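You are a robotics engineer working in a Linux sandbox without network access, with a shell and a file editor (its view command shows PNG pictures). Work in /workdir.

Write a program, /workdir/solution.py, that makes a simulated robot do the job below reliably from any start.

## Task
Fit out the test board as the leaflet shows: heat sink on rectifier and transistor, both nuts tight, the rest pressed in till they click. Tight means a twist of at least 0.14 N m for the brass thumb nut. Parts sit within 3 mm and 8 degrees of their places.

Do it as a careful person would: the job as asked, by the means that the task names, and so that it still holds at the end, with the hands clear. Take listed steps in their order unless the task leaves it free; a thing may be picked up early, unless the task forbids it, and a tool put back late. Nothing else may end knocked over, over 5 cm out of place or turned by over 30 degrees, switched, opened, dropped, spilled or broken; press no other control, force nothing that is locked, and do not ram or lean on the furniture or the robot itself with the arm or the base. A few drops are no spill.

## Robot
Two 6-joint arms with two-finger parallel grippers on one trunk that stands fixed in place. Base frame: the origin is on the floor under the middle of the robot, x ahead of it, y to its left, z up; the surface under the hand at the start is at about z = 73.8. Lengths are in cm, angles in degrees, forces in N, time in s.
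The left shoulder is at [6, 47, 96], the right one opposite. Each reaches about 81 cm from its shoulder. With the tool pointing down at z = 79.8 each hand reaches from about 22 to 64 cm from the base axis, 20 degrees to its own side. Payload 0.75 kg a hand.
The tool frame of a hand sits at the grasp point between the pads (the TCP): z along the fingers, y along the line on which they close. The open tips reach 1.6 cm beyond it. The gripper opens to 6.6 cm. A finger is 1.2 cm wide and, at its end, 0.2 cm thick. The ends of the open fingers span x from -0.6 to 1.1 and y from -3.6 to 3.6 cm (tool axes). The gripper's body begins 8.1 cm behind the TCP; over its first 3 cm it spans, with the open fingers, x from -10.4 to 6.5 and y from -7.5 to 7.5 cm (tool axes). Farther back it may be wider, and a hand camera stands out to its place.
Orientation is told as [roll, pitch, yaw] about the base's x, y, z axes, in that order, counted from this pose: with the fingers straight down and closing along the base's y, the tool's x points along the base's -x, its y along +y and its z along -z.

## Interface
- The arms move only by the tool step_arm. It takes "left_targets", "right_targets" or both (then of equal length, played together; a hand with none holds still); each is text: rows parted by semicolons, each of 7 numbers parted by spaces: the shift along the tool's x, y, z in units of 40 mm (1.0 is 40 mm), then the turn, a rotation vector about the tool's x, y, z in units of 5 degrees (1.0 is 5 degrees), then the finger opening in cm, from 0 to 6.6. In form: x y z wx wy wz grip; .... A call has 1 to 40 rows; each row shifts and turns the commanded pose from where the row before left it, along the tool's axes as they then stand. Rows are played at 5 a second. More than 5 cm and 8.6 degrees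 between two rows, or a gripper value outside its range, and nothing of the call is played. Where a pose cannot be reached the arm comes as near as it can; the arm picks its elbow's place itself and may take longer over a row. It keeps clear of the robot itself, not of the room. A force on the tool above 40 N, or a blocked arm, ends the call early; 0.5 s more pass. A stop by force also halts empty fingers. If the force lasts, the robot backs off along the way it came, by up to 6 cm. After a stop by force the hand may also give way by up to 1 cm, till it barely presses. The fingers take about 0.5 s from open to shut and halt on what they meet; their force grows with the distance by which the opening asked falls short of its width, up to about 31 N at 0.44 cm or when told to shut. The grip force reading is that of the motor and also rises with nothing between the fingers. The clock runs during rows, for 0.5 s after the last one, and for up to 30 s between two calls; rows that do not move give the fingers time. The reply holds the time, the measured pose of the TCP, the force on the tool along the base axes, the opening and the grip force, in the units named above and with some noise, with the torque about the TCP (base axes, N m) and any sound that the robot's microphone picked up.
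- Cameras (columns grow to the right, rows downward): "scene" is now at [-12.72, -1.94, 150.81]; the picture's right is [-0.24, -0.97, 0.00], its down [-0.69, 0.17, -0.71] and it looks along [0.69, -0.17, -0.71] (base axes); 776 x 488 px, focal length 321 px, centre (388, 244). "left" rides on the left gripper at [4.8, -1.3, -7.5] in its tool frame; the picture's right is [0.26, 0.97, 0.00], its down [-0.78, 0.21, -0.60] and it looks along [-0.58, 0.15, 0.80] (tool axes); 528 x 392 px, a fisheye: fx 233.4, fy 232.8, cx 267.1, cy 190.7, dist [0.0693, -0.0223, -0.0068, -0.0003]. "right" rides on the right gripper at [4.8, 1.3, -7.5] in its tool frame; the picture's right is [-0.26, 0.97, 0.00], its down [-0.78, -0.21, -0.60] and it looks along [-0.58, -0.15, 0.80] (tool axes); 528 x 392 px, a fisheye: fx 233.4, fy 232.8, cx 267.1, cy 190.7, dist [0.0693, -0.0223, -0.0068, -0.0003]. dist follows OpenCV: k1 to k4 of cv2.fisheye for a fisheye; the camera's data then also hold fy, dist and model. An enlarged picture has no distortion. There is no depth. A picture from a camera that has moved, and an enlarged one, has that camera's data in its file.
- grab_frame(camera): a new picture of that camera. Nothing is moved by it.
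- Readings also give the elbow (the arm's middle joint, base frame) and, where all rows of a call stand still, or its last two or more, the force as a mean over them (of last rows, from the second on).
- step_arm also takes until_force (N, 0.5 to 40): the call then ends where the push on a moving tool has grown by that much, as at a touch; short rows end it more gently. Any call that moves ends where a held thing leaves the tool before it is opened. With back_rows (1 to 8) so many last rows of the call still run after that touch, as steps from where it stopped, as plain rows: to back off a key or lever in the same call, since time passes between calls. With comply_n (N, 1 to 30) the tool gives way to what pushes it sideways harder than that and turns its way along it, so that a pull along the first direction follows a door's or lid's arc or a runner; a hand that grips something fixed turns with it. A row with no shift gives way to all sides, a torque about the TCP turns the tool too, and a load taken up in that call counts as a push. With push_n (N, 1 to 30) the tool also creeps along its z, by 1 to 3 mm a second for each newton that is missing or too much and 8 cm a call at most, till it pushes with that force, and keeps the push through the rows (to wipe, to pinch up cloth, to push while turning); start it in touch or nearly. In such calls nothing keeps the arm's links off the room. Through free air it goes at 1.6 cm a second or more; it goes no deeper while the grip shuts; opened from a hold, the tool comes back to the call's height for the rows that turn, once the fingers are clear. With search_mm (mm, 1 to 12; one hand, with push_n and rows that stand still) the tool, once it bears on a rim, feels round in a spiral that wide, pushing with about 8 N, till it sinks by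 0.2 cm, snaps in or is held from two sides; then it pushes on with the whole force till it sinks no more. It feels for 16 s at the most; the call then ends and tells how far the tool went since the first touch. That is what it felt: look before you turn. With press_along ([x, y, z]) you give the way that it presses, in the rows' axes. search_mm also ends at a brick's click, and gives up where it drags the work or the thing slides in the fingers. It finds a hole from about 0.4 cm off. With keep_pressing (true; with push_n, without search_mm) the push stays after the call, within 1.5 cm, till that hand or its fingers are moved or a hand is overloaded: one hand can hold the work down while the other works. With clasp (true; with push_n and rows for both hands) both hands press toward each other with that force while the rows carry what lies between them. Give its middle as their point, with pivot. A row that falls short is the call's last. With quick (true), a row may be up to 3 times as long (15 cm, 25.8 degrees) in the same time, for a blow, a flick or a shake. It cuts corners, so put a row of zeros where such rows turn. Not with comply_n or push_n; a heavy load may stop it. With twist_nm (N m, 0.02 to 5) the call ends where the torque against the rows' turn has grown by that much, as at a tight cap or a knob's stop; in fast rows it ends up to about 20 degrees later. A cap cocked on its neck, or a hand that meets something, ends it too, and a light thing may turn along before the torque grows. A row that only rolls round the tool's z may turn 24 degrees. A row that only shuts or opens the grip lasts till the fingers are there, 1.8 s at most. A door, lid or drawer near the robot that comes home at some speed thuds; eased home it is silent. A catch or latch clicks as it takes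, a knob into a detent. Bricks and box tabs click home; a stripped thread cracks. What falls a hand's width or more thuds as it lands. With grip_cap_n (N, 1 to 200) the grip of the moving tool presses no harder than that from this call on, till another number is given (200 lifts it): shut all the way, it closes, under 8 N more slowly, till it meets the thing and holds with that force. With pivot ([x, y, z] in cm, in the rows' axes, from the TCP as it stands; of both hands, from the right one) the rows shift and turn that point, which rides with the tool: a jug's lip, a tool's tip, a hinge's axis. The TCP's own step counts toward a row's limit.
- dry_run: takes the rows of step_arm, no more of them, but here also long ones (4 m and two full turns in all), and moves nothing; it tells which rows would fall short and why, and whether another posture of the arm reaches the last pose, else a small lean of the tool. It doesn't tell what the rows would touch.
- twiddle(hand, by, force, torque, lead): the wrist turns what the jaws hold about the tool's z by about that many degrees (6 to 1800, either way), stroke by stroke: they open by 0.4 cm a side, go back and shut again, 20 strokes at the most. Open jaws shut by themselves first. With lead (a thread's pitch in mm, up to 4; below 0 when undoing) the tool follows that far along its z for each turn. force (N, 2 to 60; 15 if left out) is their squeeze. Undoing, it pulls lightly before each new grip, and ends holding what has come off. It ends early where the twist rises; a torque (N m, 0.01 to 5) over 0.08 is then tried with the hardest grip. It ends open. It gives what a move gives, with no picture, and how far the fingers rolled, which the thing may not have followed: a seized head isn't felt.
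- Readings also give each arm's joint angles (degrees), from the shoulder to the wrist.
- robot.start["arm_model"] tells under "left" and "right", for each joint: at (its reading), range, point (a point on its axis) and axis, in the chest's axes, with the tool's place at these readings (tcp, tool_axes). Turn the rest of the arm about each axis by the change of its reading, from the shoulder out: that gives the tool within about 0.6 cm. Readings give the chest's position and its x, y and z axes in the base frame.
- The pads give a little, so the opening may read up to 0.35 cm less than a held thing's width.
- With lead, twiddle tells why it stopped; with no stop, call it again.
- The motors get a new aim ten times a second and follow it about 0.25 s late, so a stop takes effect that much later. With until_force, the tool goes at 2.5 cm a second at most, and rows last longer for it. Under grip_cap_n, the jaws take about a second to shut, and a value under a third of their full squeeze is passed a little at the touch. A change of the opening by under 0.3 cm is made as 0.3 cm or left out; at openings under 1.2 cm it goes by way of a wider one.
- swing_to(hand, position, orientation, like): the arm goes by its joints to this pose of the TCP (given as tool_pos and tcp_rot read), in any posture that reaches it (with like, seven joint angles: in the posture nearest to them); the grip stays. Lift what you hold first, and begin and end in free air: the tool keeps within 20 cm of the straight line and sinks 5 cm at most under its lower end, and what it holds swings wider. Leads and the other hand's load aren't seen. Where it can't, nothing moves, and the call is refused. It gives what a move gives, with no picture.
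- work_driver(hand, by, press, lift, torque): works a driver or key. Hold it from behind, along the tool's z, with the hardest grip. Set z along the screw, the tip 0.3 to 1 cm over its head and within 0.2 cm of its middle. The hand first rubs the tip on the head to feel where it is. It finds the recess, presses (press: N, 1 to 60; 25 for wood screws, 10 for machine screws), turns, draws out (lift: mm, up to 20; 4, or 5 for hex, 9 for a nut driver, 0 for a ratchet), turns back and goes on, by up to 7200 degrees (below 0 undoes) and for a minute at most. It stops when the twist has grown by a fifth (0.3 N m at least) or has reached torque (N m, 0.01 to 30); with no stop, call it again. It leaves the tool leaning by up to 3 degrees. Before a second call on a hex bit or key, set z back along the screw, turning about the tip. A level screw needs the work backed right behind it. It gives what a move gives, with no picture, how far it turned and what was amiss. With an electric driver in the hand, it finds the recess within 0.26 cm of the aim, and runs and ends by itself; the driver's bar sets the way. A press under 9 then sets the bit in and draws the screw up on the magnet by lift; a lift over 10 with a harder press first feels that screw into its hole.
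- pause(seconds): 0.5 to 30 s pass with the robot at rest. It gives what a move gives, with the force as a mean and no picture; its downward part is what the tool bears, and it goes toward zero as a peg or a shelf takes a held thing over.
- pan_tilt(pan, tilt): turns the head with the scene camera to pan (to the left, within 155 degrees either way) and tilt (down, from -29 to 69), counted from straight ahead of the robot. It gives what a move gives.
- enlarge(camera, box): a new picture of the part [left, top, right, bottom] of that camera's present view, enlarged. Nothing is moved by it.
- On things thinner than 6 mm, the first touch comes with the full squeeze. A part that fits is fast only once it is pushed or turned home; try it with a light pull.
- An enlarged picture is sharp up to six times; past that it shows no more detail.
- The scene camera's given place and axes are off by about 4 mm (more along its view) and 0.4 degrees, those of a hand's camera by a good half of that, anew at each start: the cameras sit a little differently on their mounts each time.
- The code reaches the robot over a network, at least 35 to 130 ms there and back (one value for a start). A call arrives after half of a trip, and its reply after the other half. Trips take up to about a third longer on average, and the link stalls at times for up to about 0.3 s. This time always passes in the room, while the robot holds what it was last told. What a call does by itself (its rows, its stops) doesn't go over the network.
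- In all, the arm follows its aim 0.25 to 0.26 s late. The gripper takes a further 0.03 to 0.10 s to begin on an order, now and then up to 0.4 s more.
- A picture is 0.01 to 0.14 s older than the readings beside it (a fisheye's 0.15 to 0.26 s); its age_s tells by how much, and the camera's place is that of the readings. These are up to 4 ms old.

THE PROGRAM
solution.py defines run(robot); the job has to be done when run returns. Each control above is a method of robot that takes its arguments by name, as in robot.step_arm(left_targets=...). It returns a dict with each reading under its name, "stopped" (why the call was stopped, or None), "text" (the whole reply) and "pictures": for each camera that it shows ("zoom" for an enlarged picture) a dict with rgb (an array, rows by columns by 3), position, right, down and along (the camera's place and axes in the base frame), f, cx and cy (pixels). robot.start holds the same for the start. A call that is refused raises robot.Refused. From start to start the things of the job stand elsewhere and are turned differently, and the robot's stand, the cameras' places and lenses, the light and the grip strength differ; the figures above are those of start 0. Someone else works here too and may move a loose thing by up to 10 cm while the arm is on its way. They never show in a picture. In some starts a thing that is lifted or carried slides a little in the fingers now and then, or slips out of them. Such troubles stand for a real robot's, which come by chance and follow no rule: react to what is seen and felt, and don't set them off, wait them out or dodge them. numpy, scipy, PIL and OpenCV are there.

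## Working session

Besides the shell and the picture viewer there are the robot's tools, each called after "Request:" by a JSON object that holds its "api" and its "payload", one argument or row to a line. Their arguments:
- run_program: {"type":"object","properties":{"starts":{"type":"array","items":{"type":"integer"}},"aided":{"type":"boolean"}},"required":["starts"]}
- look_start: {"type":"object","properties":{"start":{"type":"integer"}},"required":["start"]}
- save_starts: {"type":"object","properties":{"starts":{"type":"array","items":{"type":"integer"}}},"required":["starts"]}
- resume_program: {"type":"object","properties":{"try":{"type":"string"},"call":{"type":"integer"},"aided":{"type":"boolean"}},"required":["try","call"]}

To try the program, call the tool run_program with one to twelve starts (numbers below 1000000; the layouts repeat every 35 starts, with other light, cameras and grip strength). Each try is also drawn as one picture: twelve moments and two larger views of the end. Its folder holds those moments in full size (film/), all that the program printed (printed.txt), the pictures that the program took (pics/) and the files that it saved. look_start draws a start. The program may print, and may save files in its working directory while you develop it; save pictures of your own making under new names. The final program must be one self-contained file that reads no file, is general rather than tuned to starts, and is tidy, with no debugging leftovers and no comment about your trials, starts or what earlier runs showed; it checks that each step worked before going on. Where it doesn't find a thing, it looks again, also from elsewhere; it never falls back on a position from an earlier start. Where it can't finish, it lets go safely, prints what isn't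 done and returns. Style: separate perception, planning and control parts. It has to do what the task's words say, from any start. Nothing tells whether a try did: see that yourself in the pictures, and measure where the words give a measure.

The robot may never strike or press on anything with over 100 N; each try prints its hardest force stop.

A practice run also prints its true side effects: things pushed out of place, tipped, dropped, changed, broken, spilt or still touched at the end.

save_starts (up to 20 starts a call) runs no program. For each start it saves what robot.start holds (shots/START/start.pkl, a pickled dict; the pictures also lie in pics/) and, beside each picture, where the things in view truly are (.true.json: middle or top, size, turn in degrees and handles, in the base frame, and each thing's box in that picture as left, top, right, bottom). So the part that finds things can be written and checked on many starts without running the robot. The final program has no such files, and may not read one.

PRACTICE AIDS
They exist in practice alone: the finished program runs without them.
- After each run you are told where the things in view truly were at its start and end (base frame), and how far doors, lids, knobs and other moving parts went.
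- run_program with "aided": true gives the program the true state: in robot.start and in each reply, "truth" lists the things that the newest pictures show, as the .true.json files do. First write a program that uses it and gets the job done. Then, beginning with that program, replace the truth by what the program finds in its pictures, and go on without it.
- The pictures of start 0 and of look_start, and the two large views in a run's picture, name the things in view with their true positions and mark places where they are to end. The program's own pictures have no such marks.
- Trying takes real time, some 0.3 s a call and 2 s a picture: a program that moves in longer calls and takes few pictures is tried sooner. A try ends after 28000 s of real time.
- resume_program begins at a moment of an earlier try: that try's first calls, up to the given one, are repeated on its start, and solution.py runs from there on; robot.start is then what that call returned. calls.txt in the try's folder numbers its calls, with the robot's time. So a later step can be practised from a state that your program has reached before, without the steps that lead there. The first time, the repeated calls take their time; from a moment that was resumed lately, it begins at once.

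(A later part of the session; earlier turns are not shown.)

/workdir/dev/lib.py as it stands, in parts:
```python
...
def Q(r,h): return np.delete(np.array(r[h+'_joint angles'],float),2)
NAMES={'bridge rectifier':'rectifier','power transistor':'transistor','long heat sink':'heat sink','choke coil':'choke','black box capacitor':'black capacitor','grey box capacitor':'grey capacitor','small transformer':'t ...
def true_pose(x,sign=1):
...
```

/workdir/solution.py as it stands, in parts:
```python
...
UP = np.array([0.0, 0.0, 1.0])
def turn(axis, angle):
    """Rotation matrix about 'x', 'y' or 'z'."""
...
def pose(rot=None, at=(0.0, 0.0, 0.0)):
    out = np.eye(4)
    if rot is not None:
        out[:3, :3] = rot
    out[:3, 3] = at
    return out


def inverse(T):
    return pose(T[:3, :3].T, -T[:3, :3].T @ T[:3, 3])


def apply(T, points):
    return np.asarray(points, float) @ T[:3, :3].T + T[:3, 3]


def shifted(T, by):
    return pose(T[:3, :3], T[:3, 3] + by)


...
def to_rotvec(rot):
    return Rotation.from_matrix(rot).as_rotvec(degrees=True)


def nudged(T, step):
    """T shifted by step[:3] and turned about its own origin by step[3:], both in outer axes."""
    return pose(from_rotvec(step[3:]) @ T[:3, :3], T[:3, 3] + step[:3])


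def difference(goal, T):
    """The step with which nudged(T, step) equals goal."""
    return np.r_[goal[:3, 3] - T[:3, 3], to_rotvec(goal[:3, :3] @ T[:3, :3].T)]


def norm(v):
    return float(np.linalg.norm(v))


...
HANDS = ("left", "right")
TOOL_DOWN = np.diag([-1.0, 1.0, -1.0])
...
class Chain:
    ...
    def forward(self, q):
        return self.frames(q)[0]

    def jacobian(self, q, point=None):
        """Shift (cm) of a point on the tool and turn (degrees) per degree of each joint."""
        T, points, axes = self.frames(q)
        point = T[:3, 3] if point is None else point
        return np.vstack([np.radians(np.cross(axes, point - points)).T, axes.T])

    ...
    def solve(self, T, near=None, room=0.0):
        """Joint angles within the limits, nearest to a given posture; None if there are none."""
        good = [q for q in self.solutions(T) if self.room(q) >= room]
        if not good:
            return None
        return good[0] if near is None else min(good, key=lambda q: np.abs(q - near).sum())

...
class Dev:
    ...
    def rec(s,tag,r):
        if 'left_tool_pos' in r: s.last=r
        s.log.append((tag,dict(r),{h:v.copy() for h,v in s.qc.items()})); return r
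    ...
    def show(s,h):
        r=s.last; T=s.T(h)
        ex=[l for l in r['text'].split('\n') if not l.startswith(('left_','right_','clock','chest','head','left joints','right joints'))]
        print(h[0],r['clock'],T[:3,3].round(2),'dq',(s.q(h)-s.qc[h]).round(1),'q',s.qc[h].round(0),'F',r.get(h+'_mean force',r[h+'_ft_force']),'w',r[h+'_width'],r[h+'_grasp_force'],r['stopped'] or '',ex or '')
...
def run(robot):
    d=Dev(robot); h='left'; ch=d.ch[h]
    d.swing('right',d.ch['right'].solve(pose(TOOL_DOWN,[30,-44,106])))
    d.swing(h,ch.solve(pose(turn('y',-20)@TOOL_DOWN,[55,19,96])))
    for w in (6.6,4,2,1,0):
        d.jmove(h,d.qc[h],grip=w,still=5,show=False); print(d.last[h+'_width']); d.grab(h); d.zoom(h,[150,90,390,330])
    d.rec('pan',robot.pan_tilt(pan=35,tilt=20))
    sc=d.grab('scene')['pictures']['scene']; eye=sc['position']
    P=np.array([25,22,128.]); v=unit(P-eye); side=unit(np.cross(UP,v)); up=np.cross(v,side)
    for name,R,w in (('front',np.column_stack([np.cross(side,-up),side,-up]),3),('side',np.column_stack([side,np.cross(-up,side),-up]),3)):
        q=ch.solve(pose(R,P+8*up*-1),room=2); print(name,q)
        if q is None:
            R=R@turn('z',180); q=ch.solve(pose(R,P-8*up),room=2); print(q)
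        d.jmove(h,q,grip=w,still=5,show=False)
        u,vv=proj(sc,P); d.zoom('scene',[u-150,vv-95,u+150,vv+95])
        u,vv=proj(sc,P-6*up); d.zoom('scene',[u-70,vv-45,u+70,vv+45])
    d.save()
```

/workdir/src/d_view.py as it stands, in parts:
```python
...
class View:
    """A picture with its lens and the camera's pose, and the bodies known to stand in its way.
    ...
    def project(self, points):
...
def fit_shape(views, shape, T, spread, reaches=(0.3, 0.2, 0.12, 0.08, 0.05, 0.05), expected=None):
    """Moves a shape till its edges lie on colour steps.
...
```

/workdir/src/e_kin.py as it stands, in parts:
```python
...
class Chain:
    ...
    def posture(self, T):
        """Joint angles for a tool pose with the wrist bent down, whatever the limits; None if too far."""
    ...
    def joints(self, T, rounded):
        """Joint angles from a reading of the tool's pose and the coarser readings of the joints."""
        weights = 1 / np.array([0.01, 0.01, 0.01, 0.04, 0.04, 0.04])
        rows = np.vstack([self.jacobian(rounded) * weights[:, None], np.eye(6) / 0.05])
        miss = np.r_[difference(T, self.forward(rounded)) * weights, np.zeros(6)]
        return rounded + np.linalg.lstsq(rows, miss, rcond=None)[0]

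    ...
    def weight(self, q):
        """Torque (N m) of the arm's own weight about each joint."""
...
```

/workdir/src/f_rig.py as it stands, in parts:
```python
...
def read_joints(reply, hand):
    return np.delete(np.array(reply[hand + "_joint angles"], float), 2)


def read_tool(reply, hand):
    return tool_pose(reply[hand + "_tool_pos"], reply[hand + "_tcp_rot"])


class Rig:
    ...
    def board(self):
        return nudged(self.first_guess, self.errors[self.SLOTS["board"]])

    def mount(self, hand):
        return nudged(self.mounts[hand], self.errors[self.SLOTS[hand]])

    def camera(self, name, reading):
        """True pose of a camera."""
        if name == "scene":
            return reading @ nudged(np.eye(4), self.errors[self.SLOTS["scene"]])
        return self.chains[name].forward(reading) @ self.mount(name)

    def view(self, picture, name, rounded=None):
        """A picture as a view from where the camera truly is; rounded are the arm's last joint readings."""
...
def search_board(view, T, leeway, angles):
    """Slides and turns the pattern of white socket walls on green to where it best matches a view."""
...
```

```bash
cd /workdir && cat > src/j_arm.py <<'E'


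# =============================================================================================
# Control: one arm
# =============================================================================================

class Arm:
    """Moves an arm by rows, leading each joint by what its friction and the weight take away."""

    PLAY = np.array([0.25, 0.76, 0.42, 0.15, 0.15, 0.38])
    SAG = np.array([0.0, 0.16, 0.15, 0.8, 0.5, 0.0])
    GIVE = np.array([1.33, 0.216, 0.252, 5.5, 1.54, 5.5])

    def __init__(self, robot, rig, hand):
        self.robot, self.hand = robot, hand
        self.chain, self.nominal = rig.chains[hand], rig.nominal[hand]
        self.opening = FULL_OPENING
        self.lead = {1: self.PLAY.copy(), -1: -self.PLAY}
        self.read(robot.start)
        self.command = self.q.copy()

    def read(self, reply):
        self.reply = reply
        self.q = self.nominal.joints(read_tool(reply, self.hand), read_joints(reply, self.hand))
        self.width = reply[self.hand + "_width"]
        self.force = np.array(reply.get(self.hand + "_mean force", reply[self.hand + "_ft_force"]))

    @property
    def tool(self):
        return self.chain.forward(self.q)

    def swing(self, q):
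        """A move by the joints through free air, after which the commanded pose is known exactly."""
        aim = self.aim(q)
        T = self.nominal.forward(aim)
        angles = Rotation.from_matrix(T[:3, :3] @ TOOL_DOWN).as_euler("xyz", degrees=True)
        self.read(self.robot.swing_to(hand=self.hand, position=T[:3, 3].tolist(), orientation=angles.tolist(),
                                      like=np.insert(aim, 2, 0.0).tolist()))
        self.command = aim

    def aim(self, q, way=np.zeros(6), load=0.0):
        """The command that takes the joints to q, coming this way (per joint 1, -1, or 0 to rest there)."""
        lead = np.select([way > 0, way < 0], [self.lead[1], self.lead[-1]], (self.lead[1] + self.lead[-1]) / 2)
        aim = q + lead - self.SAG * self.chain.weight(q) + self.GIVE * load
        return np.clip(aim, self.nominal.low + 0.05, self.nominal.high - 0.05)

    def play(self, aims, openings=None, **options):
        """Sends commands as rows. False if the robot stopped them."""
        openings = [self.opening] * len(aims) if openings is None else openings
        rows, last = [], self.command
        for aim, opening in zip(aims, openings):
            step = difference(self.nominal.forward(aim), self.nominal.forward(last))
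            for between in np.linspace(last, aim, 2 + int(max(norm(step[:3]) / 4.4, norm(step[3:]) / 7.6)))[1:]:
                relative = inverse(self.nominal.forward(last)) @ self.nominal.forward(between)
                rows.append((between, np.r_[relative[:3, 3] / 4, to_rotvec(relative[:3, :3]) / 5, opening]))
                last = between
        for first in range(0, len(rows), 40):
            batch = rows[first:first + 40]
            text = ";".join(" ".join("%.5f" % value for value in row) for _, row in batch)
            self.read(self.robot.step_arm(**{self.hand + "_targets": text}, **options))
            self.command, self.opening = batch[-1][0], batch[-1][1][6]
            if self.reply["stopped"]:
                self.command = self.q.copy()
                return False
        return True

    def follow(self, path, learn=0.0):
        """Goes through joint postures, one a row, and comes to rest at the last."""
        aims, last, way = [], self.q, np.zeros(6)
        for q in path:
            way = np.where(np.abs(q - last) > 0.012, np.sign(q - last), way)
            aims.append(self.aim(q, way))
            last = q
        moved = self.play(aims + aims[-1:] * 3 + [self.aim(last)])
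        if moved and learn:
            for sign in (1, -1):
                self.lead[sign] += learn * (way == sign) * np.clip(last - self.q, -0.5, 0.5)
        return moved

    def line(self, T, step=1.0, start=None):
        """Postures along the straight way to a tool pose; None if they can't be reached."""
        start = self.tool if start is None else start
        change = difference(T, start)
        count = max(1, math.ceil(max(norm(change[:3]) / step, norm(change[3:]) / (4 * step))))
        path = [self.chain.solve(nudged(start, change * (i + 1) / count), -1.0) for i in range(count)]
        return None if any(q is None for q in path) else path

    def settle(self, T, point=TIP, tolerance=(0.04, 0.04, 0.06), tries=6):
        """Corrects small misses till a point of the tool is where the pose T would have it."""
        target = apply(T, point)
        for _ in range(tries + 1):
            miss = np.r_[target - apply(self.tool, point), difference(T, self.tool)[3:]]
            size = max(norm(miss[:3] / tolerance), norm(miss[3:]) / 1.2)
            if size < 1 or _ == tries:
                return size
            weights = np.r_[1 / np.array(tolerance), [1 / 1.2] * 3]
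            rows = np.vstack([self.chain.jacobian(self.q, target) * weights[:, None], np.diag(self.PLAY)])
            step = np.linalg.lstsq(rows, np.r_[miss * weights, np.zeros(6)], rcond=None)[0]
            self.follow([self.q + step], 0.6)

    def grip(self, opening, rows=1, **options):
        openings = list(np.linspace(self.opening, opening, rows + 1)[1:]) + [opening] * 2
        return self.play([self.aim(self.q)] * len(openings), openings, **options)
E
cat > dev/harness.py <<'E'
import pickle,os,sys,time
np.set_printoptions(suppress=True,linewidth=200,precision=2)
class Tap:
    """logs every call"""
    def __init__(s,robot): s._r=robot; s.start=robot.start; s.Refused=robot.Refused; s.n=0; s.truth={}; s.last=robot.start; s.note(robot.start)
    def note(s,r):
        s.now=r.get('truth') or []
        for x in s.now: s.truth.setdefault(x['name'],[]); s.truth[x['name']]=[y for y in s.truth[x['name']] if norm(np.subtract(y['centre'],x['centre']))>2]+[x]
    def __getattr__(s,name):
        def call(**kw):
            r=getattr(s._r,name)(**kw); s.n+=1; s.note(r)
            if 'left_tool_pos' in r:
                s.last=r
                ex=[l for l in r['text'].split('\n') if l and not l.startswith(('left_','right_','clock','chest','head','left joints','right joints'))]
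                if ex or r['stopped']: print('  [%d %s]'%(s.n,name),r['stopped'] or '',' '.join(ex)[:300])
            return r
        return call
NAMES={'bridge rectifier':'rectifier','power transistor':'transistor','long heat sink':'heat sink','choke coil':'choke','black box capacitor':'black capacitor','grey box capacitor':'grey capacitor','small transformer':'transformer','yellow box capacitor':'yellow capacitor','plug-in relay':'relay','blue can capacitor':'blue can','purple can capacitor':'purple can','fuse carrier':'fuse carrier','control card':'control card','round buzzer':'buzzer','brass thumb nut':'nut'}
def true_pose(x,sign=1):
    k=KINDS[NAMES[x['name']]]; R=turn('z',x['yaw'])@turn('x',sign*x['tilt'])
    return k,pose(R,np.array(x['centre'])-R@k.middle)
def lean_pose(tip,azimuth,lean,flip=False):
    """tool whose fingers point along azimuth, leaning; unflipped has the fisheye on the lower (near) side"""
    R=turn('z',azimuth)@turn('y',-lean)@TOOL_DOWN@turn('z',180*flip)
    return pose(R,np.array(tip)-R@TIP)
class Bench:
    def __init__(s,robot,state=None):
        s.r=Tap(robot); s.views=[]
        if state:
            s.rig,arms,s.r.truth,s.extra=pickle.load(open(state,'rb')) if 0 else s.load(state)
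        else: s.rig=Rig(robot.start); s.extra={}
        s.arms={h:Arm(s.r,s.rig,h) for h in HANDS}
        if state:
            for h in HANDS: s.arms[h].command,s.arms[h].opening,s.arms[h].lead=arms[h]
    def load(s,f):
        d=pickle.load(open(f,'rb')); rig=Rig(d['start']); rig.errors,rig.first_guess,rig.sightings=d['rig']
        for h in HANDS: rig.chains[h].zeros=rig.errors[rig.ZEROS[h]]
        s.start0=d['start']; s.r.n=d['n']
        return rig,d['arms'],d['truth'],d['extra']
    def checkpoint(s,name):
        pickle.dump(dict(start=getattr(s,'start0',s.r.start),rig=(s.rig.errors,s.rig.first_guess,s.rig.sightings),arms={h:(a.command,a.opening,a.lead) for h,a in s.arms.items()},truth=s.r.truth,extra=s.extra,n=s.r.n),open(name+'.pkl','wb'))
        print('checkpoint',name,'call',s.r.n)
    def look(s,h,P=None,size=None,tag=''):
        if P is None: pic=s.r.grab_frame(camera=h)['pictures'][h]
        else:
            st=getattr(s,'start0',s.r.start)
            v=View(st['pictures'][h]); v.pose=s.rig.camera(h,v.pose if h=='scene' else s.arms[h].q)
            u=v.project(P); half=size/2/norm(P-v.eye)*v.focal[0]; hw=np.array([half*(1.59 if h=='scene' else 1),half])
            hw=np.minimum(hw,v.size[1]/2-1) if h!='scene' else hw
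            u=np.clip(u,hw,v.size-hw)
            pic=s.r.enlarge(camera=h,box=[int(x) for x in np.r_[u-hw,u+hw]])['pictures']['zoom']
        v=s.rig.view(pic,h,None if h=='scene' else s.arms[h].q)
        if h!='scene':
            a=s.arms[h]; T=a.tool
            v.blockers=[(T@pose(None,[0,k*a.width/2,0]),FINGERS[k],.12) for k in (1,-1)]
        s.views.append((tag,h,pic,None if h=='scene' else s.arms[h].q,None if h=='scene' else s.arms[h].width,s.r.now))
        return v
    def save(s): pickle.dump(s.views,open('views.pkl','wb'))
    def go(s,h,T,z=88,grip=None):
        a=s.arms[h]; q1=a.chain.solve(T,-1)
        assert q1 is not None,(h,T[:3,3],a.chain.posture(T))
        q0=a.q; n=int(max(np.abs(q1-q0).max()/5,norm(T[:3,3]-a.tool[:3,3])/2.5))+2; path=[]
        h0,h1=a.tool[2,3],T[2,3]
        for i,q in enumerate(np.linspace(q0,q1,n+1)[1:]):
            U=a.chain.forward(q); want=min(z,h0+2*(i+1),h1+2*(n-1-i))
            if U[2,3]<want:
                q2=a.chain.solve(shifted(U,UP*(want-U[2,3])),-1); q=q if q2 is None else q2
            path.append(q)
        if grip is not None: a.opening=grip
        a.follow(path)
    def board_view(s,h,T=None,size=24,rough=False):
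        P=s.rig.board[:3,3]; v=s.look(h,P,size,'board'); T=s.rig.board
        if rough: T=search_board(v,T,(4,4),range(-9,10)); T=fit_shape([v],BOARD_SHAPE,T,[1,1,.05,.5,.5,5],(.5,.4,.3,.3)).pose
        f=fit_shape([v],BOARD_SHAPE,T,[1,1,1,5,5,5],(.4,.3,.3,.2,.2,.12,.08,.05,.05))
        print('board',h,difference(f.pose,s.rig.board),round(f.support,2),round(f.length))
        if f.support>.45: s.rig.add(v,f); s.rig.solve()
    def calibrate(s):
        v=s.rig.view(s.r.start['pictures']['scene'],'scene')
        s.rig.first_guess=search_board(v,pose(turn('z',-90),[52,5,BOARD_HEIGHT]),(20,14),range(-9,10,3))
        for h,y in zip(HANDS,(44,-44)): s.arms[h].swing(s.arms[h].chain.solve(pose(TOOL_DOWN,[30,y,106])))
        s.board_view('scene',rough=True,size=22)
        P=s.rig.board[:3,3]
        for h,y in zip(HANDS,(44,-44)):
            a=s.arms[h]; az=math.degrees(math.atan2(*(P-a.chain.shoulder)[1::-1])); first=True
            for dist,pol,da,roll in ((26,15,0,0),(24,50,0,0),(30,62,0,0),(22,35,35,-40),(22,35,-35,40),(20,45,0,90),(24,62,0,180),(20,45,0,-90)):
                d=turn('z',az+da)@turn('y',-pol)@-UP
                R=turn('z',az+da)@turn('y',-pol)@TOOL_DOWN@turn('z',roll)@turn('y',30)
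                T=pose(R,P-d*dist-R@s.rig.mount(h)[:3,3]); q=a.chain.solve(T,3)
                if q is None: print('skip',h,dist,pol,da,roll); continue
                s.go(h,T,86); s.board_view(h,rough=first or len(s.rig.sightings)<14); first=False
            s.go(h,pose(TOOL_DOWN,[30,y,106]))
        print(s.rig.board[:3,3],s.rig.errors.reshape(6,6))
E
cat > dev/mk.sh <<'E'
#!/bin/bash
cd /workdir; cat src/*.py dev/harness.py $1 > solution.py; python3 -m py_compile solution.py
E
chmod +x dev/mk.sh
cat > dev/e4.py <<'E'
def run(robot):
    b=Bench(robot); b.calibrate(); b.checkpoint('cal')
    rng=np.random.default_rng(0); a=b.arms['left']
    for i in range(10):
        T=lean_pose([rng.uniform(42,52),rng.uniform(8,25),86],rng.uniform(-40,0),rng.uniform(10,45))
        b.go('left',shifted(T,UP*3)); a.follow(a.line(T),.5); out=[]
        for k in range(6):
            e=apply(a.tool,TIP)-apply(T,TIP); out.append('%s%.1f'%((e*100).round().astype(int),norm(difference(T,a.tool)[3:])))
            if a.settle(T,tries=0)<1: break
            a.settle(T,tries=1)
        print(*out)
    print(a.lead)
    b.save()
E
dev/mk.sh dev/e4.py
```

```text
(no output)
```

Request:
{"api": "run_program", "payload": {
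  "starts": [5],
  "aided": true
}}

```text
start 5: the program ran to its end; ended at 215 s after 101 calls; force stops 0; side effects: none; picture: runs/009_start5/film.png
truly, at the start (base frame, cm): bridge rectifier middle [24.1, -13.5, 74.4], turned -30.0 degrees; power transistor middle [36.0, 14.8, 74.4], turned -96.0 degrees; long heat sink middle [27.9, -2.0, 75.0], turned 48.0 degrees; choke coil middle [30.3, -31.6, 74.7], turned 165.0 degrees; black box capacitor middle [31.0, -23.7, 74.6], turned -122.0 degrees; black box capacitor middle [29.1, 24.7, 74.6], turned 100.0 degrees; grey box capacitor middle [24.6, -33.2, 74.9], turned 129.0 degrees; small transformer middle [33.4, -44.5, 74.8], turned -2.0 degrees; yellow box capacitor middle [41.1, 15.4, 74.4], turned 78.0 degrees; plug-in relay middle [43.6, -19.1, 74.8], turned -103.0 degrees; blue can capacitor middle [36.5, 25.0, 74.6], turned -171.0 degrees; blue can capacitor middle [46.0, -36.8, 74.4], turned 48.0 degrees; purple can capacitor middle [31.8, 17.6, 74.4], turned -34.0 degrees; fuse carrier middle [28.4, -43.8, 74.1], turned -121.0 degrees; control card middle [31.2, -11.3, 74.2], turned 32.0 degrees; round buzzer middle [36.0, -38.7, 74.4], turned -15.0 degrees
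truly, at the end (base frame, cm): bridge rectifier middle [24.1, -13.5, 74.4], turned -30.0 degrees; power transistor middle [36.0, 14.8, 74.4], turned -96.0 degrees; long heat sink middle [27.9, -2.0, 75.0], turned 48.0 degrees; choke coil middle [30.3, -31.6, 74.7], turned 165.0 degrees; black box capacitor middle [31.0, -23.7, 74.6], turned -122.0 degrees; black box capacitor middle [29.1, 24.7, 74.6], turned 100.0 degrees; grey box capacitor middle [24.6, -33.2, 74.9], turned 129.0 degrees; small transformer middle [33.4, -44.5, 74.8], turned -2.0 degrees; yellow box capacitor middle [41.1, 15.4, 74.4], turned 78.0 degrees; plug-in relay middle [43.6, -19.1, 74.8], turned -103.0 degrees; blue can capacitor middle [36.5, 25.0, 74.6], turned -171.0 degrees; blue can capacitor middle [46.0, -36.8, 74.4], turned 48.0 degrees; purple can capacitor middle [31.8, 17.6, 74.4], turned -34.0 degrees; fuse carrier middle [28.4, -43.8, 74.1], turned -121.0 degrees; control card middle [31.2, -11.3, 74.2], turned 32.0 degrees; round buzzer middle [36.0, -38.7, 74.4], turned -15.0 degrees
board scene [ 0.1   0.09 -0.1   0.04 -0.53  0.05] 0.98 130
skip left 26 15 0 0
board left [ 0.18  0.7  -0.01  0.06  0.9   2.45] 0.83 119
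board left [-0.15  0.07 -0.19  0.02  0.44 -0.01] 0.58 111
board left [ 0.07 -0.18  0.11 -0.41 -0.16 -0.23] 0.9 112
board left [ 0.05 -0.12  0.07 -0.04 -0.18 -0.14] 0.88 111
board left [-0.17  0.05 -0.21  0.23  0.18 -0.05] 0.79 119
skip left 24 62 0 180
board left [ 0.15  0.05  0.03  0.05 -0.13  0.04] 0.86 110
skip right 26 15 0 0
board right [-0.01 -0.59  0.06  1.73  2.4  -1.83] 0.79 106
board right [-0.15  0.05 -0.1   0.24  0.33  0.14] 0.51 101
board right [-0.02 -0.18  0.1   0.28  0.11  0.47] 0.89 109
board right [ 0.05 -0.06  0.01  0.07  0.12  0.34] 0.91 123
board right [ 0.11 -0.07 -0.14 -0.03 -0.11 -0.15] 0.8 113
skip right 24 62 0 180
board right [ 0.01  0.06 -0.08 -0.    0.05  0.04] 0.74 118
[43.39 -0.26 75.8 ] [[-0.36 -0.01 -0.    0.   -0.    0.09]
 [ 0.05 -0.23 -0.2  -0.28  0.09 -0.11]
 [-0.06 -0.    0.16 -0.09 -0.15  0.01]
 [-0.1  -0.03 -0.03  0.23  0.13  0.01]
 [ 0.25  0.3  -0.37  0.24 -0.44 -2.38]
 [ 1.52  0.55 -0.49 -4.12 -0.39  2.09]]
checkpoint cal call 29
[-13  14  -5]0.2 [ 0  4 -5]0.2 [  2   2 -18]0.2 [ -1  -1 -13]0.2 [ 4  5 12]0.2 [ 3 -2  0]0.1
[ 5 -5  3]0.1 [ 5 -8  4]0.2 [ 7 -7  7]0.2 [ 6 -4  9]0.1 [-10   8 -19]0.3 [ 4 -4 11]0.4
[-6  6 10]0.3 [-3  8  2]0.4 [ 3 10  2]0.1 [-4 -9 -5]0.1 [11  1  2]0.4 [ 8 -5  2]0.2
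[11  7 28]0.1 [0 4 2]0.2 [0 6 3]0.2 [3 3 4]0.1 [ 7 -2 -3]0.2 [-9 12 -5]0.5
[11 -3  2]0.3 [ -4   3 -12]0.1 [ 16 -15  13]0.6 [ 0  2 -3]0.4
[  5 -10  -4]0.1 [ -8  18 -16]0.5 [ 0 -7  0]0.3 [10  1  5]0.3 [ -5   8 -12]0.2 [-2  8 -7]0.2
[  9 -13   0]0.3 [ 8 -5 -2]0.1 [ 2  3 -6]0.1 [-2  3 -8]0.2 [-4  2 10]0.2 [3 6 6]0.3
[  0 -13  -3]0.2 [-7 -5 -7]0.4 [ -7   2 -14]0.2 [ 9  1 10]0.2 [-3 -9  5]0.1 [-18   3 -17]0.3
[-4  7 -5]0.2 [-5  3 -1]0.2 [-2 -1  1]0.1
[14 -6 -1]0.2 [ 4 -5  5]0.2 [ 2 -6  0]0.2 [12 -7  6]0.1 [ 9 -6  7]0.1 [-3  4 -1]0.1
{1: array([0.44, 0.3 , 0.58, 0.11, 0.24, 0.53]), -1: array([-0.17, -0.86, -0.06, -0.32,  0.02,  0.09])}
```

```bash
cd /workdir && cat > dev/e5.py <<'E'
def run(robot):
    b=Bench(robot,'/workdir/runs/009_start5/cal.pkl')
    rng=np.random.default_rng(0); a=b.arms['left']; log=[]
    T=lean_pose([50,15,86],-20,30); b.go('left',T)
    for mode,(jit,hold) in enumerate(((0,3),(.6,4),(1.2,4),(.6,8))):
        D=[]
        for i in range(24):
            q0=a.q.copy(); step=rng.normal(size=6)*[.12,.15,.2,.2,.2,.2]; way=np.sign(step); q=q0+step
            aim=a.aim(q,way); J=np.array([0,0,0,0,0,jit])
            a.play([aim]+[aim+J*((k%2)-.5)*-way[5]*2*.5-J*.5*way[5] for k in range(hold)]+[a.aim(q)])
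            D.append((step,a.q-q))
        D=np.array(D); out=[]
        for j in range(6):
            A=np.c_[np.sign(D[:,0,j]),np.ones(len(D)),D[:,0,j]]; x=np.linalg.lstsq(A,D[:,1,j],rcond=None)[0]
            out.append('%5.2f %5.2f %5.2f (%.3f)'%(*x,(D[:,1,j]-A@x).std()))
        print(jit,hold,' | '.join(out)); log.append(D)
    pickle.dump(log,open('d.pkl','wb'))
E
dev/mk.sh dev/e5.py
```

```text
(no output)
```

Request:
{"api": "resume_program", "payload": {
  "try": "runs/009_start5",
  "call": 29,
  "aided": true
}}

```text
start 5: the program ran to its end; ended at 270 s after 97 calls; force stops 0; side effects: none; picture: runs/010_start5/film.png
truly, at the start (base frame, cm): bridge rectifier middle [24.1, -13.5, 74.4], turned -30.0 degrees; power transistor middle [36.0, 14.8, 74.4], turned -96.0 degrees; long heat sink middle [27.9, -2.0, 75.0], turned 48.0 degrees; choke coil middle [30.3, -31.6, 74.7], turned 165.0 degrees; black box capacitor middle [31.0, -23.7, 74.6], turned -122.0 degrees; black box capacitor middle [29.1, 24.7, 74.6], turned 100.0 degrees; grey box capacitor middle [24.6, -33.2, 74.9], turned 129.0 degrees; small transformer middle [33.4, -44.5, 74.8], turned -2.0 degrees; yellow box capacitor middle [41.1, 15.4, 74.4], turned 78.0 degrees; plug-in relay middle [43.6, -19.1, 74.8], turned -103.0 degrees; blue can capacitor middle [36.5, 25.0, 74.6], turned -171.0 degrees; blue can capacitor middle [46.0, -36.8, 74.4], turned 48.0 degrees; purple can capacitor middle [31.8, 17.6, 74.4], turned -34.0 degrees; fuse carrier middle [28.4, -43.8, 74.1], turned -121.0 degrees; control card middle [31.2, -11.3, 74.2], turned 32.0 degrees; round buzzer middle [36.0, -38.7, 74.4], turned -15.0 degrees
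truly, at the end (base frame, cm): bridge rectifier middle [24.1, -13.5, 74.4], turned -30.0 degrees; power transistor middle [36.0, 14.8, 74.4], turned -96.0 degrees; long heat sink middle [27.9, -2.0, 75.0], turned 48.0 degrees; choke coil middle [30.3, -31.6, 74.7], turned 165.0 degrees; black box capacitor middle [31.0, -23.7, 74.6], turned -122.0 degrees; black box capacitor middle [29.1, 24.7, 74.6], turned 100.0 degrees; grey box capacitor middle [24.6, -33.2, 74.9], turned 129.0 degrees; small transformer middle [33.4, -44.5, 74.8], turned -2.0 degrees; yellow box capacitor middle [41.1, 15.4, 74.4], turned 78.0 degrees; plug-in relay middle [43.6, -19.1, 74.8], turned -103.0 degrees; blue can capacitor middle [36.5, 25.0, 74.6], turned -171.0 degrees; blue can capacitor middle [46.0, -36.8, 74.4], turned 48.0 degrees; purple can capacitor middle [31.8, 17.6, 74.4], turned -34.0 degrees; fuse carrier middle [28.4, -43.8, 74.1], turned -121.0 degrees; control card middle [31.2, -11.3, 74.2], turned 32.0 degrees; round buzzer middle [36.0, -38.7, 74.4], turned -15.0 degrees
0 3  0.02 -0.04 -0.09 (0.060) |  0.04  0.06  0.29 (0.092) |  0.06 -0.00  0.26 (0.141) |  0.04  0.13  0.17 (0.208) | -0.04 -0.04  0.15 (0.162) | -0.09 -0.07  0.48 (0.208)
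0.6 4  0.02 -0.05 -0.15 (0.073) |  0.06  0.01 -0.15 (0.077) |  0.07  0.08  0.04 (0.108) |  0.08  0.12  0.11 (0.262) | -0.04 -0.19  0.15 (0.181) |  0.06 -0.21 -0.02 (0.252)
1.2 4  0.04 -0.08 -0.21 (0.072) |  0.08 -0.03 -0.09 (0.077) |  0.09  0.11  0.12 (0.129) | -0.01  0.13  0.13 (0.350) |  0.02 -0.14 -0.07 (0.148) | -0.32 -0.27  0.40 (0.304)
0.6 8  0.04 -0.07 -0.39 (0.046) |  0.08  0.02  0.09 (0.063) |  0.07  0.04  0.10 (0.101) |  0.28  0.25 -1.43 (0.371) |  0.12 -0.13 -0.57 (0.126) | -0.04 -0.46  0.62 (0.343)
```

```bash
cd /workdir && python3 - <<'E'
exec(open('dev/lib.py').read())
log=pickle.load(open('runs/010_start5/d.pkl','rb'))
rig=Rig(pickle.load(open('shots/5/start.pkl','rb'))); ch=rig.nominal['left']
R=turn('z',-20)@turn('y',-30)@TOOL_DOWN; q=ch.solve(pose(R,[50,15,87])); J=ch.jacobian(q); print(q)
np.set_printoptions(precision=2)
for D in (log[0],log[3]):
    E=D[:,1]-D[:,1].mean(0); C=E@J.T; print('cart',C.std(0),'indep',np.sqrt((J**2)@E.var(0)),'ac',[round(np.corrcoef(E[1:,j],E[:-1,j])[0,1],2) for j in range(6)])
    print(np.corrcoef(E.T))
    for j in (0,1,2,4): print(j,' '.join('%+.2f/%+.2f'%(a,b) for a,b in D[:14,:,j]))
E
```

```text
[ 39.54727502  27.65153927  93.48539414 -18.58189988  31.66736043  33.05908653]
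cart [0.07 0.09 0.12 0.19 0.18 0.14] indep [0.09 0.09 0.16 0.25 0.23 0.23] ac [np.float64(0.23), np.float64(0.08), np.float64(0.4), np.float64(0.02), np.float64(-0.3), np.float64(0.09)]
[[ 1.    0.08 -0.26 -0.26  0.13  0.32]
 [ 0.08  1.   -0.4   0.1   0.14 -0.21]
 [-0.26 -0.4   1.   -0.07 -0.23  0.11]
 [-0.26  0.1  -0.07  1.    0.07 -0.67]
 [ 0.13  0.14 -0.23  0.07  1.   -0.15]
 [ 0.32 -0.21  0.11 -0.67 -0.15  1.  ]]
0 +0.02/-0.01 +0.16/-0.13 -0.28/+0.07 +0.05/+0.01 +0.11/-0.01 -0.12/+0.00 -0.08/+0.06 +0.16/+0.02 +0.22/+0.03 -0.15/-0.09 -0.05/-0.09 +0.19/-0.05 +0.12/-0.12 +0.01/+0.02
1 -0.02/-0.00 +0.14/+0.21 -0.03/+0.03 +0.16/+0.13 +0.01/+0.17 -0.03/-0.00 -0.02/-0.01 +0.12/+0.08 +0.20/+0.26 +0.06/+0.30 -0.18/+0.01 +0.20/+0.08 -0.09/-0.02 +0.30/+0.26
2 +0.13/-0.02 -0.14/-0.23 -0.25/-0.12 -0.03/+0.02 -0.15/-0.22 -0.03/-0.34 +0.16/-0.08 +0.05/+0.32 +0.07/-0.10 +0.09/-0.07 +0.35/+0.14 +0.13/+0.21 +0.36/+0.22 +0.04/+0.03
4 -0.11/+0.01 -0.12/+0.03 -0.11/-0.09 -0.13/-0.16 -0.09/+0.38 +0.04/-0.24 -0.25/+0.09 +0.29/+0.09 -0.00/-0.04 -0.24/+0.15 +0.07/-0.27 +0.01/+0.04 -0.13/-0.39 -0.08/-0.28
cart [0.1  0.08 0.14 0.16 0.26 0.15] indep [0.09 0.09 0.13 0.36 0.29 0.39] ac [np.float64(-0.15), np.float64(-0.1), np.float64(-0.01), np.float64(-0.15), np.float64(-0.27), np.float64(-0.21)]
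[[ 1.    0.08 -0.14  0.35  0.32 -0.18]
 [ 0.08  1.    0.02  0.05  0.24  0.12]
 [-0.14  0.02  1.    0.2  -0.28 -0.22]
 [ 0.35  0.05  0.2   1.    0.1  -0.92]
 [ 0.32  0.24 -0.28  0.1   1.    0.  ]
 [-0.18  0.12 -0.22 -0.92  0.    1.  ]]
0 +0.11/-0.11 -0.01/-0.16 +0.13/-0.10 +0.04/-0.05 -0.11/+0.00 -0.13/-0.03 -0.04/-0.07 +0.02/+0.03 +0.07/-0.06 -0.09/-0.11 +0.03/-0.03 -0.16/-0.13 +0.15/-0.02 -0.03/-0.07
1 +0.08/-0.00 -0.08/-0.09 +0.19/+0.09 +0.06/+0.09 +0.18/+0.25 +0.17/+0.20 -0.05/+0.02 +0.21/+0.10 +0.26/+0.09 -0.05/-0.11 -0.10/-0.05 +0.05/+0.18 +0.04/+0.09 +0.02/+0.16
2 -0.03/+0.01 +0.15/+0.07 -0.11/+0.09 +0.17/+0.31 -0.02/-0.08 +0.21/+0.18 -0.50/-0.05 -0.08/+0.03 -0.10/+0.05 +0.27/+0.19 +0.23/+0.15 +0.26/+0.22 -0.00/-0.07 -0.11/-0.18
4 -0.30/-0.21 +0.15/-0.07 +0.11/-0.31 -0.07/-0.24 -0.26/-0.03 -0.16/+0.07 -0.04/-0.39 -0.78/+0.19 -0.14/-0.14 -0.16/-0.25 -0.04/-0.14 -0.34/-0.06 +0.14/+0.20 +0.26/-0.10
```

```bash
cd /workdir && cat > dev/e5.py <<'E'
def run(robot):
    t0=time.time()
    b=Bench(robot,'/workdir/runs/009_start5/cal.pkl')
    a=b.arms['left']; log=[]
    T=lean_pose([50,15,86],-20,30); b.go('left',T); q0=a.q.copy(); c=a.aim(q0)
    def show(tag,D): 
        D=np.array(D); print(tag)
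        for j in range(6): print('  ',j,' '.join('%5.2f'%x for x in D[:,j]))
    D=[]
    for i in range(8): a.play([c]*2); D.append(a.q-q0)
    show('still',D); D=[]
    for i in range(10):
        s=1 if i%2 else -1; q=q0+s*.15; aim=a.aim(q,np.ones(6)*s); a.play([aim]*4+[a.aim(q)]); D.append(a.q-q)
    show('cycle',D)
    for jit in (0,1.5):
        D=[]; J=np.array([0,0,0,0,0,jit/2]); a.play([c-2]*4); base=c+a.PLAY; a.play([base]*6)
        for i in range(16):
            aim=base+i*.04; a.play([aim+J,aim-J,aim+J,aim-J,aim,aim]); D.append(a.q-q0-i*.04)
        show('ramp %g'%jit,D)
    print(time.time()-t0)
E
dev/mk.sh dev/e5.py
```

```text
(no output)
```

Request:
{"api": "resume_program", "payload": {
  "try": "runs/009_start5",
  "call": 29,
  "aided": true
}}

```text
start 5: the program ran to its end; ended at 172 s after 55 calls; force stops 0; side effects: none; picture: runs/011_start5/film.png
truly, at the start (base frame, cm): bridge rectifier middle [24.1, -13.5, 74.4], turned -30.0 degrees; power transistor middle [36.0, 14.8, 74.4], turned -96.0 degrees; long heat sink middle [27.9, -2.0, 75.0], turned 48.0 degrees; choke coil middle [30.3, -31.6, 74.7], turned 165.0 degrees; black box capacitor middle [31.0, -23.7, 74.6], turned -122.0 degrees; black box capacitor middle [29.1, 24.7, 74.6], turned 100.0 degrees; grey box capacitor middle [24.6, -33.2, 74.9], turned 129.0 degrees; small transformer middle [33.4, -44.5, 74.8], turned -2.0 degrees; yellow box capacitor middle [41.1, 15.4, 74.4], turned 78.0 degrees; plug-in relay middle [43.6, -19.1, 74.8], turned -103.0 degrees; blue can capacitor middle [36.5, 25.0, 74.6], turned -171.0 degrees; blue can capacitor middle [46.0, -36.8, 74.4], turned 48.0 degrees; purple can capacitor middle [31.8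, 17.6, 74.4], turned -34.0 degrees; fuse carrier middle [28.4, -43.8, 74.1], turned -121.0 degrees; control card middle [31.2, -11.3, 74.2], turned 32.0 degrees; round buzzer middle [36.0, -38.7, 74.4], turned -15.0 degrees
truly, at the end (base frame, cm): bridge rectifier middle [24.1, -13.5, 74.4], turned -30.0 degrees; power transistor middle [36.0, 14.8, 74.4], turned -96.0 degrees; long heat sink middle [27.9, -2.0, 75.0], turned 48.0 degrees; choke coil middle [30.3, -31.6, 74.7], turned 165.0 degrees; black box capacitor middle [31.0, -23.7, 74.6], turned -122.0 degrees; black box capacitor middle [29.1, 24.7, 74.6], turned 100.0 degrees; grey box capacitor middle [24.6, -33.2, 74.9], turned 129.0 degrees; small transformer middle [33.4, -44.5, 74.8], turned -2.0 degrees; yellow box capacitor middle [41.1, 15.4, 74.4], turned 78.0 degrees; plug-in relay middle [43.6, -19.1, 74.8], turned -103.0 degrees; blue can capacitor middle [36.5, 25.0, 74.6], turned -171.0 degrees; blue can capacitor middle [46.0, -36.8, 74.4], turned 48.0 degrees; purple can capacitor middle [31.8, 17.6, 74.4], turned -34.0 degrees; fuse carrier middle [28.4, -43.8, 74.1], turned -121.0 degrees; control card middle [31.2, -11.3, 74.2], turned 32.0 degrees; round buzzer middle [36.0, -38.7, 74.4], turned -15.0 degrees
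still
   0  0.00 -0.01 -0.01 -0.00 -0.01 -0.01 -0.02 -0.02
   1  0.00 -0.00 -0.00 -0.02 -0.02 -0.02 -0.03 -0.03
   2 -0.02 -0.01 -0.01  0.01  0.02  0.02  0.03  0.03
   3  0.02  0.02  0.02  0.01  0.01  0.01  0.01  0.01
   4 -0.10 -0.10 -0.10 -0.12 -0.12 -0.12 -0.12 -0.12
   5  0.04  0.04  0.04 -0.01 -0.01 -0.01 -0.01 -0.01
cycle
   0  0.01 -0.05 -0.13 -0.02  0.09 -0.18 -0.03  0.04 -0.07 -0.23
   1  0.08  0.19  0.01  0.09 -0.06  0.13  0.12  0.34  0.22  0.17
   2 -0.18 -0.10  0.03  0.42  0.27  0.33 -0.11 -0.03 -0.17  0.15
   3 -0.22  0.14 -0.21  0.14 -0.24 -0.15 -0.19 -0.47  0.03  0.13
   4 -0.14  0.25 -0.36 -0.35 -0.56 -0.22 -0.14 -0.03  0.01  0.03
   5 -0.01 -0.24 -0.26 -0.05 -0.03 -0.04 -0.23  0.38 -0.16 -0.16
ramp 0
   0 -0.07 -0.12 -0.14 -0.16 -0.18 -0.21 -0.24 -0.26 -0.28 -0.29 -0.19 -0.15 -0.17 -0.19 -0.23 -0.26
   1  0.09  0.02 -0.01 -0.01  0.03  0.02  0.07  0.06  0.04  0.05  0.05  0.03  0.03  0.13  0.10  0.08
   2  0.28  0.33  0.45  0.47  0.44  0.42  0.43  0.40  0.39  0.35  0.36  0.46  0.44  0.45  0.44  0.62
   3 -0.11 -0.15 -0.05 -0.12  0.06  0.02  0.17  0.15  0.08  0.36  0.30  0.15  0.12  0.36  0.32  0.20
   4 -0.14 -0.21 -0.19 -0.30 -0.23 -0.28 -0.27 -0.28 -0.32 -0.10 -0.17 -0.36 -0.39 -0.40 -0.45 -0.68
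   5  0.10  0.06  0.08  0.12  0.04  0.02  0.00 -0.03 -0.09 -0.11 -0.07  0.17  0.09  0.10  0.07  0.09
ramp 1.5
   0 -0.14 -0.13 -0.12 -0.00 -0.05  0.06  0.01 -0.02 -0.06 -0.08 -0.12 -0.13 -0.13 -0.13 -0.12 -0.13
   1  0.24  0.24  0.25  0.24  0.22  0.19  0.16  0.16  0.13  0.12  0.09  0.07  0.13  0.12  0.10  0.06
   2  0.20  0.20  0.24  0.23  0.29  0.29  0.26  0.45  0.43  0.41  0.47  0.47  0.42  0.48  0.47  0.49
   3 -0.08  0.26  0.29 -0.14  0.04 -0.17  0.14  0.21 -0.03  0.03  0.00  0.03  0.24 -0.04  0.03  0.07
   4  0.01 -0.17  0.15 -0.10 -0.20 -0.02  0.07  0.01 -0.19  0.02 -0.14 -0.14 -0.06 -0.23 -0.13 -0.25
   5 -0.08  0.07  0.12  0.20  0.26  0.42  0.08 -0.17  0.07  0.04  0.11  0.24 -0.16  0.17  0.35  0.29
104.06868886947632
```

```bash
cd /workdir && ls runs/009_start5/film; python3 -c "
from PIL import Image
im=Image.open('runs/009_start5/film.png'); print(im.size); im.resize((1400,int(1400*im.height/im.width))).save('pics/m.png')"
```

```text
00_0s.png
01_16s.png
02_42s.png
03_54s.png
04_80s.png
05_94s.png
06_113s.png
07_128s.png
08_152s.png
09_170s.png
10_204s.png
11_215s.png
(1280, 1000)
```

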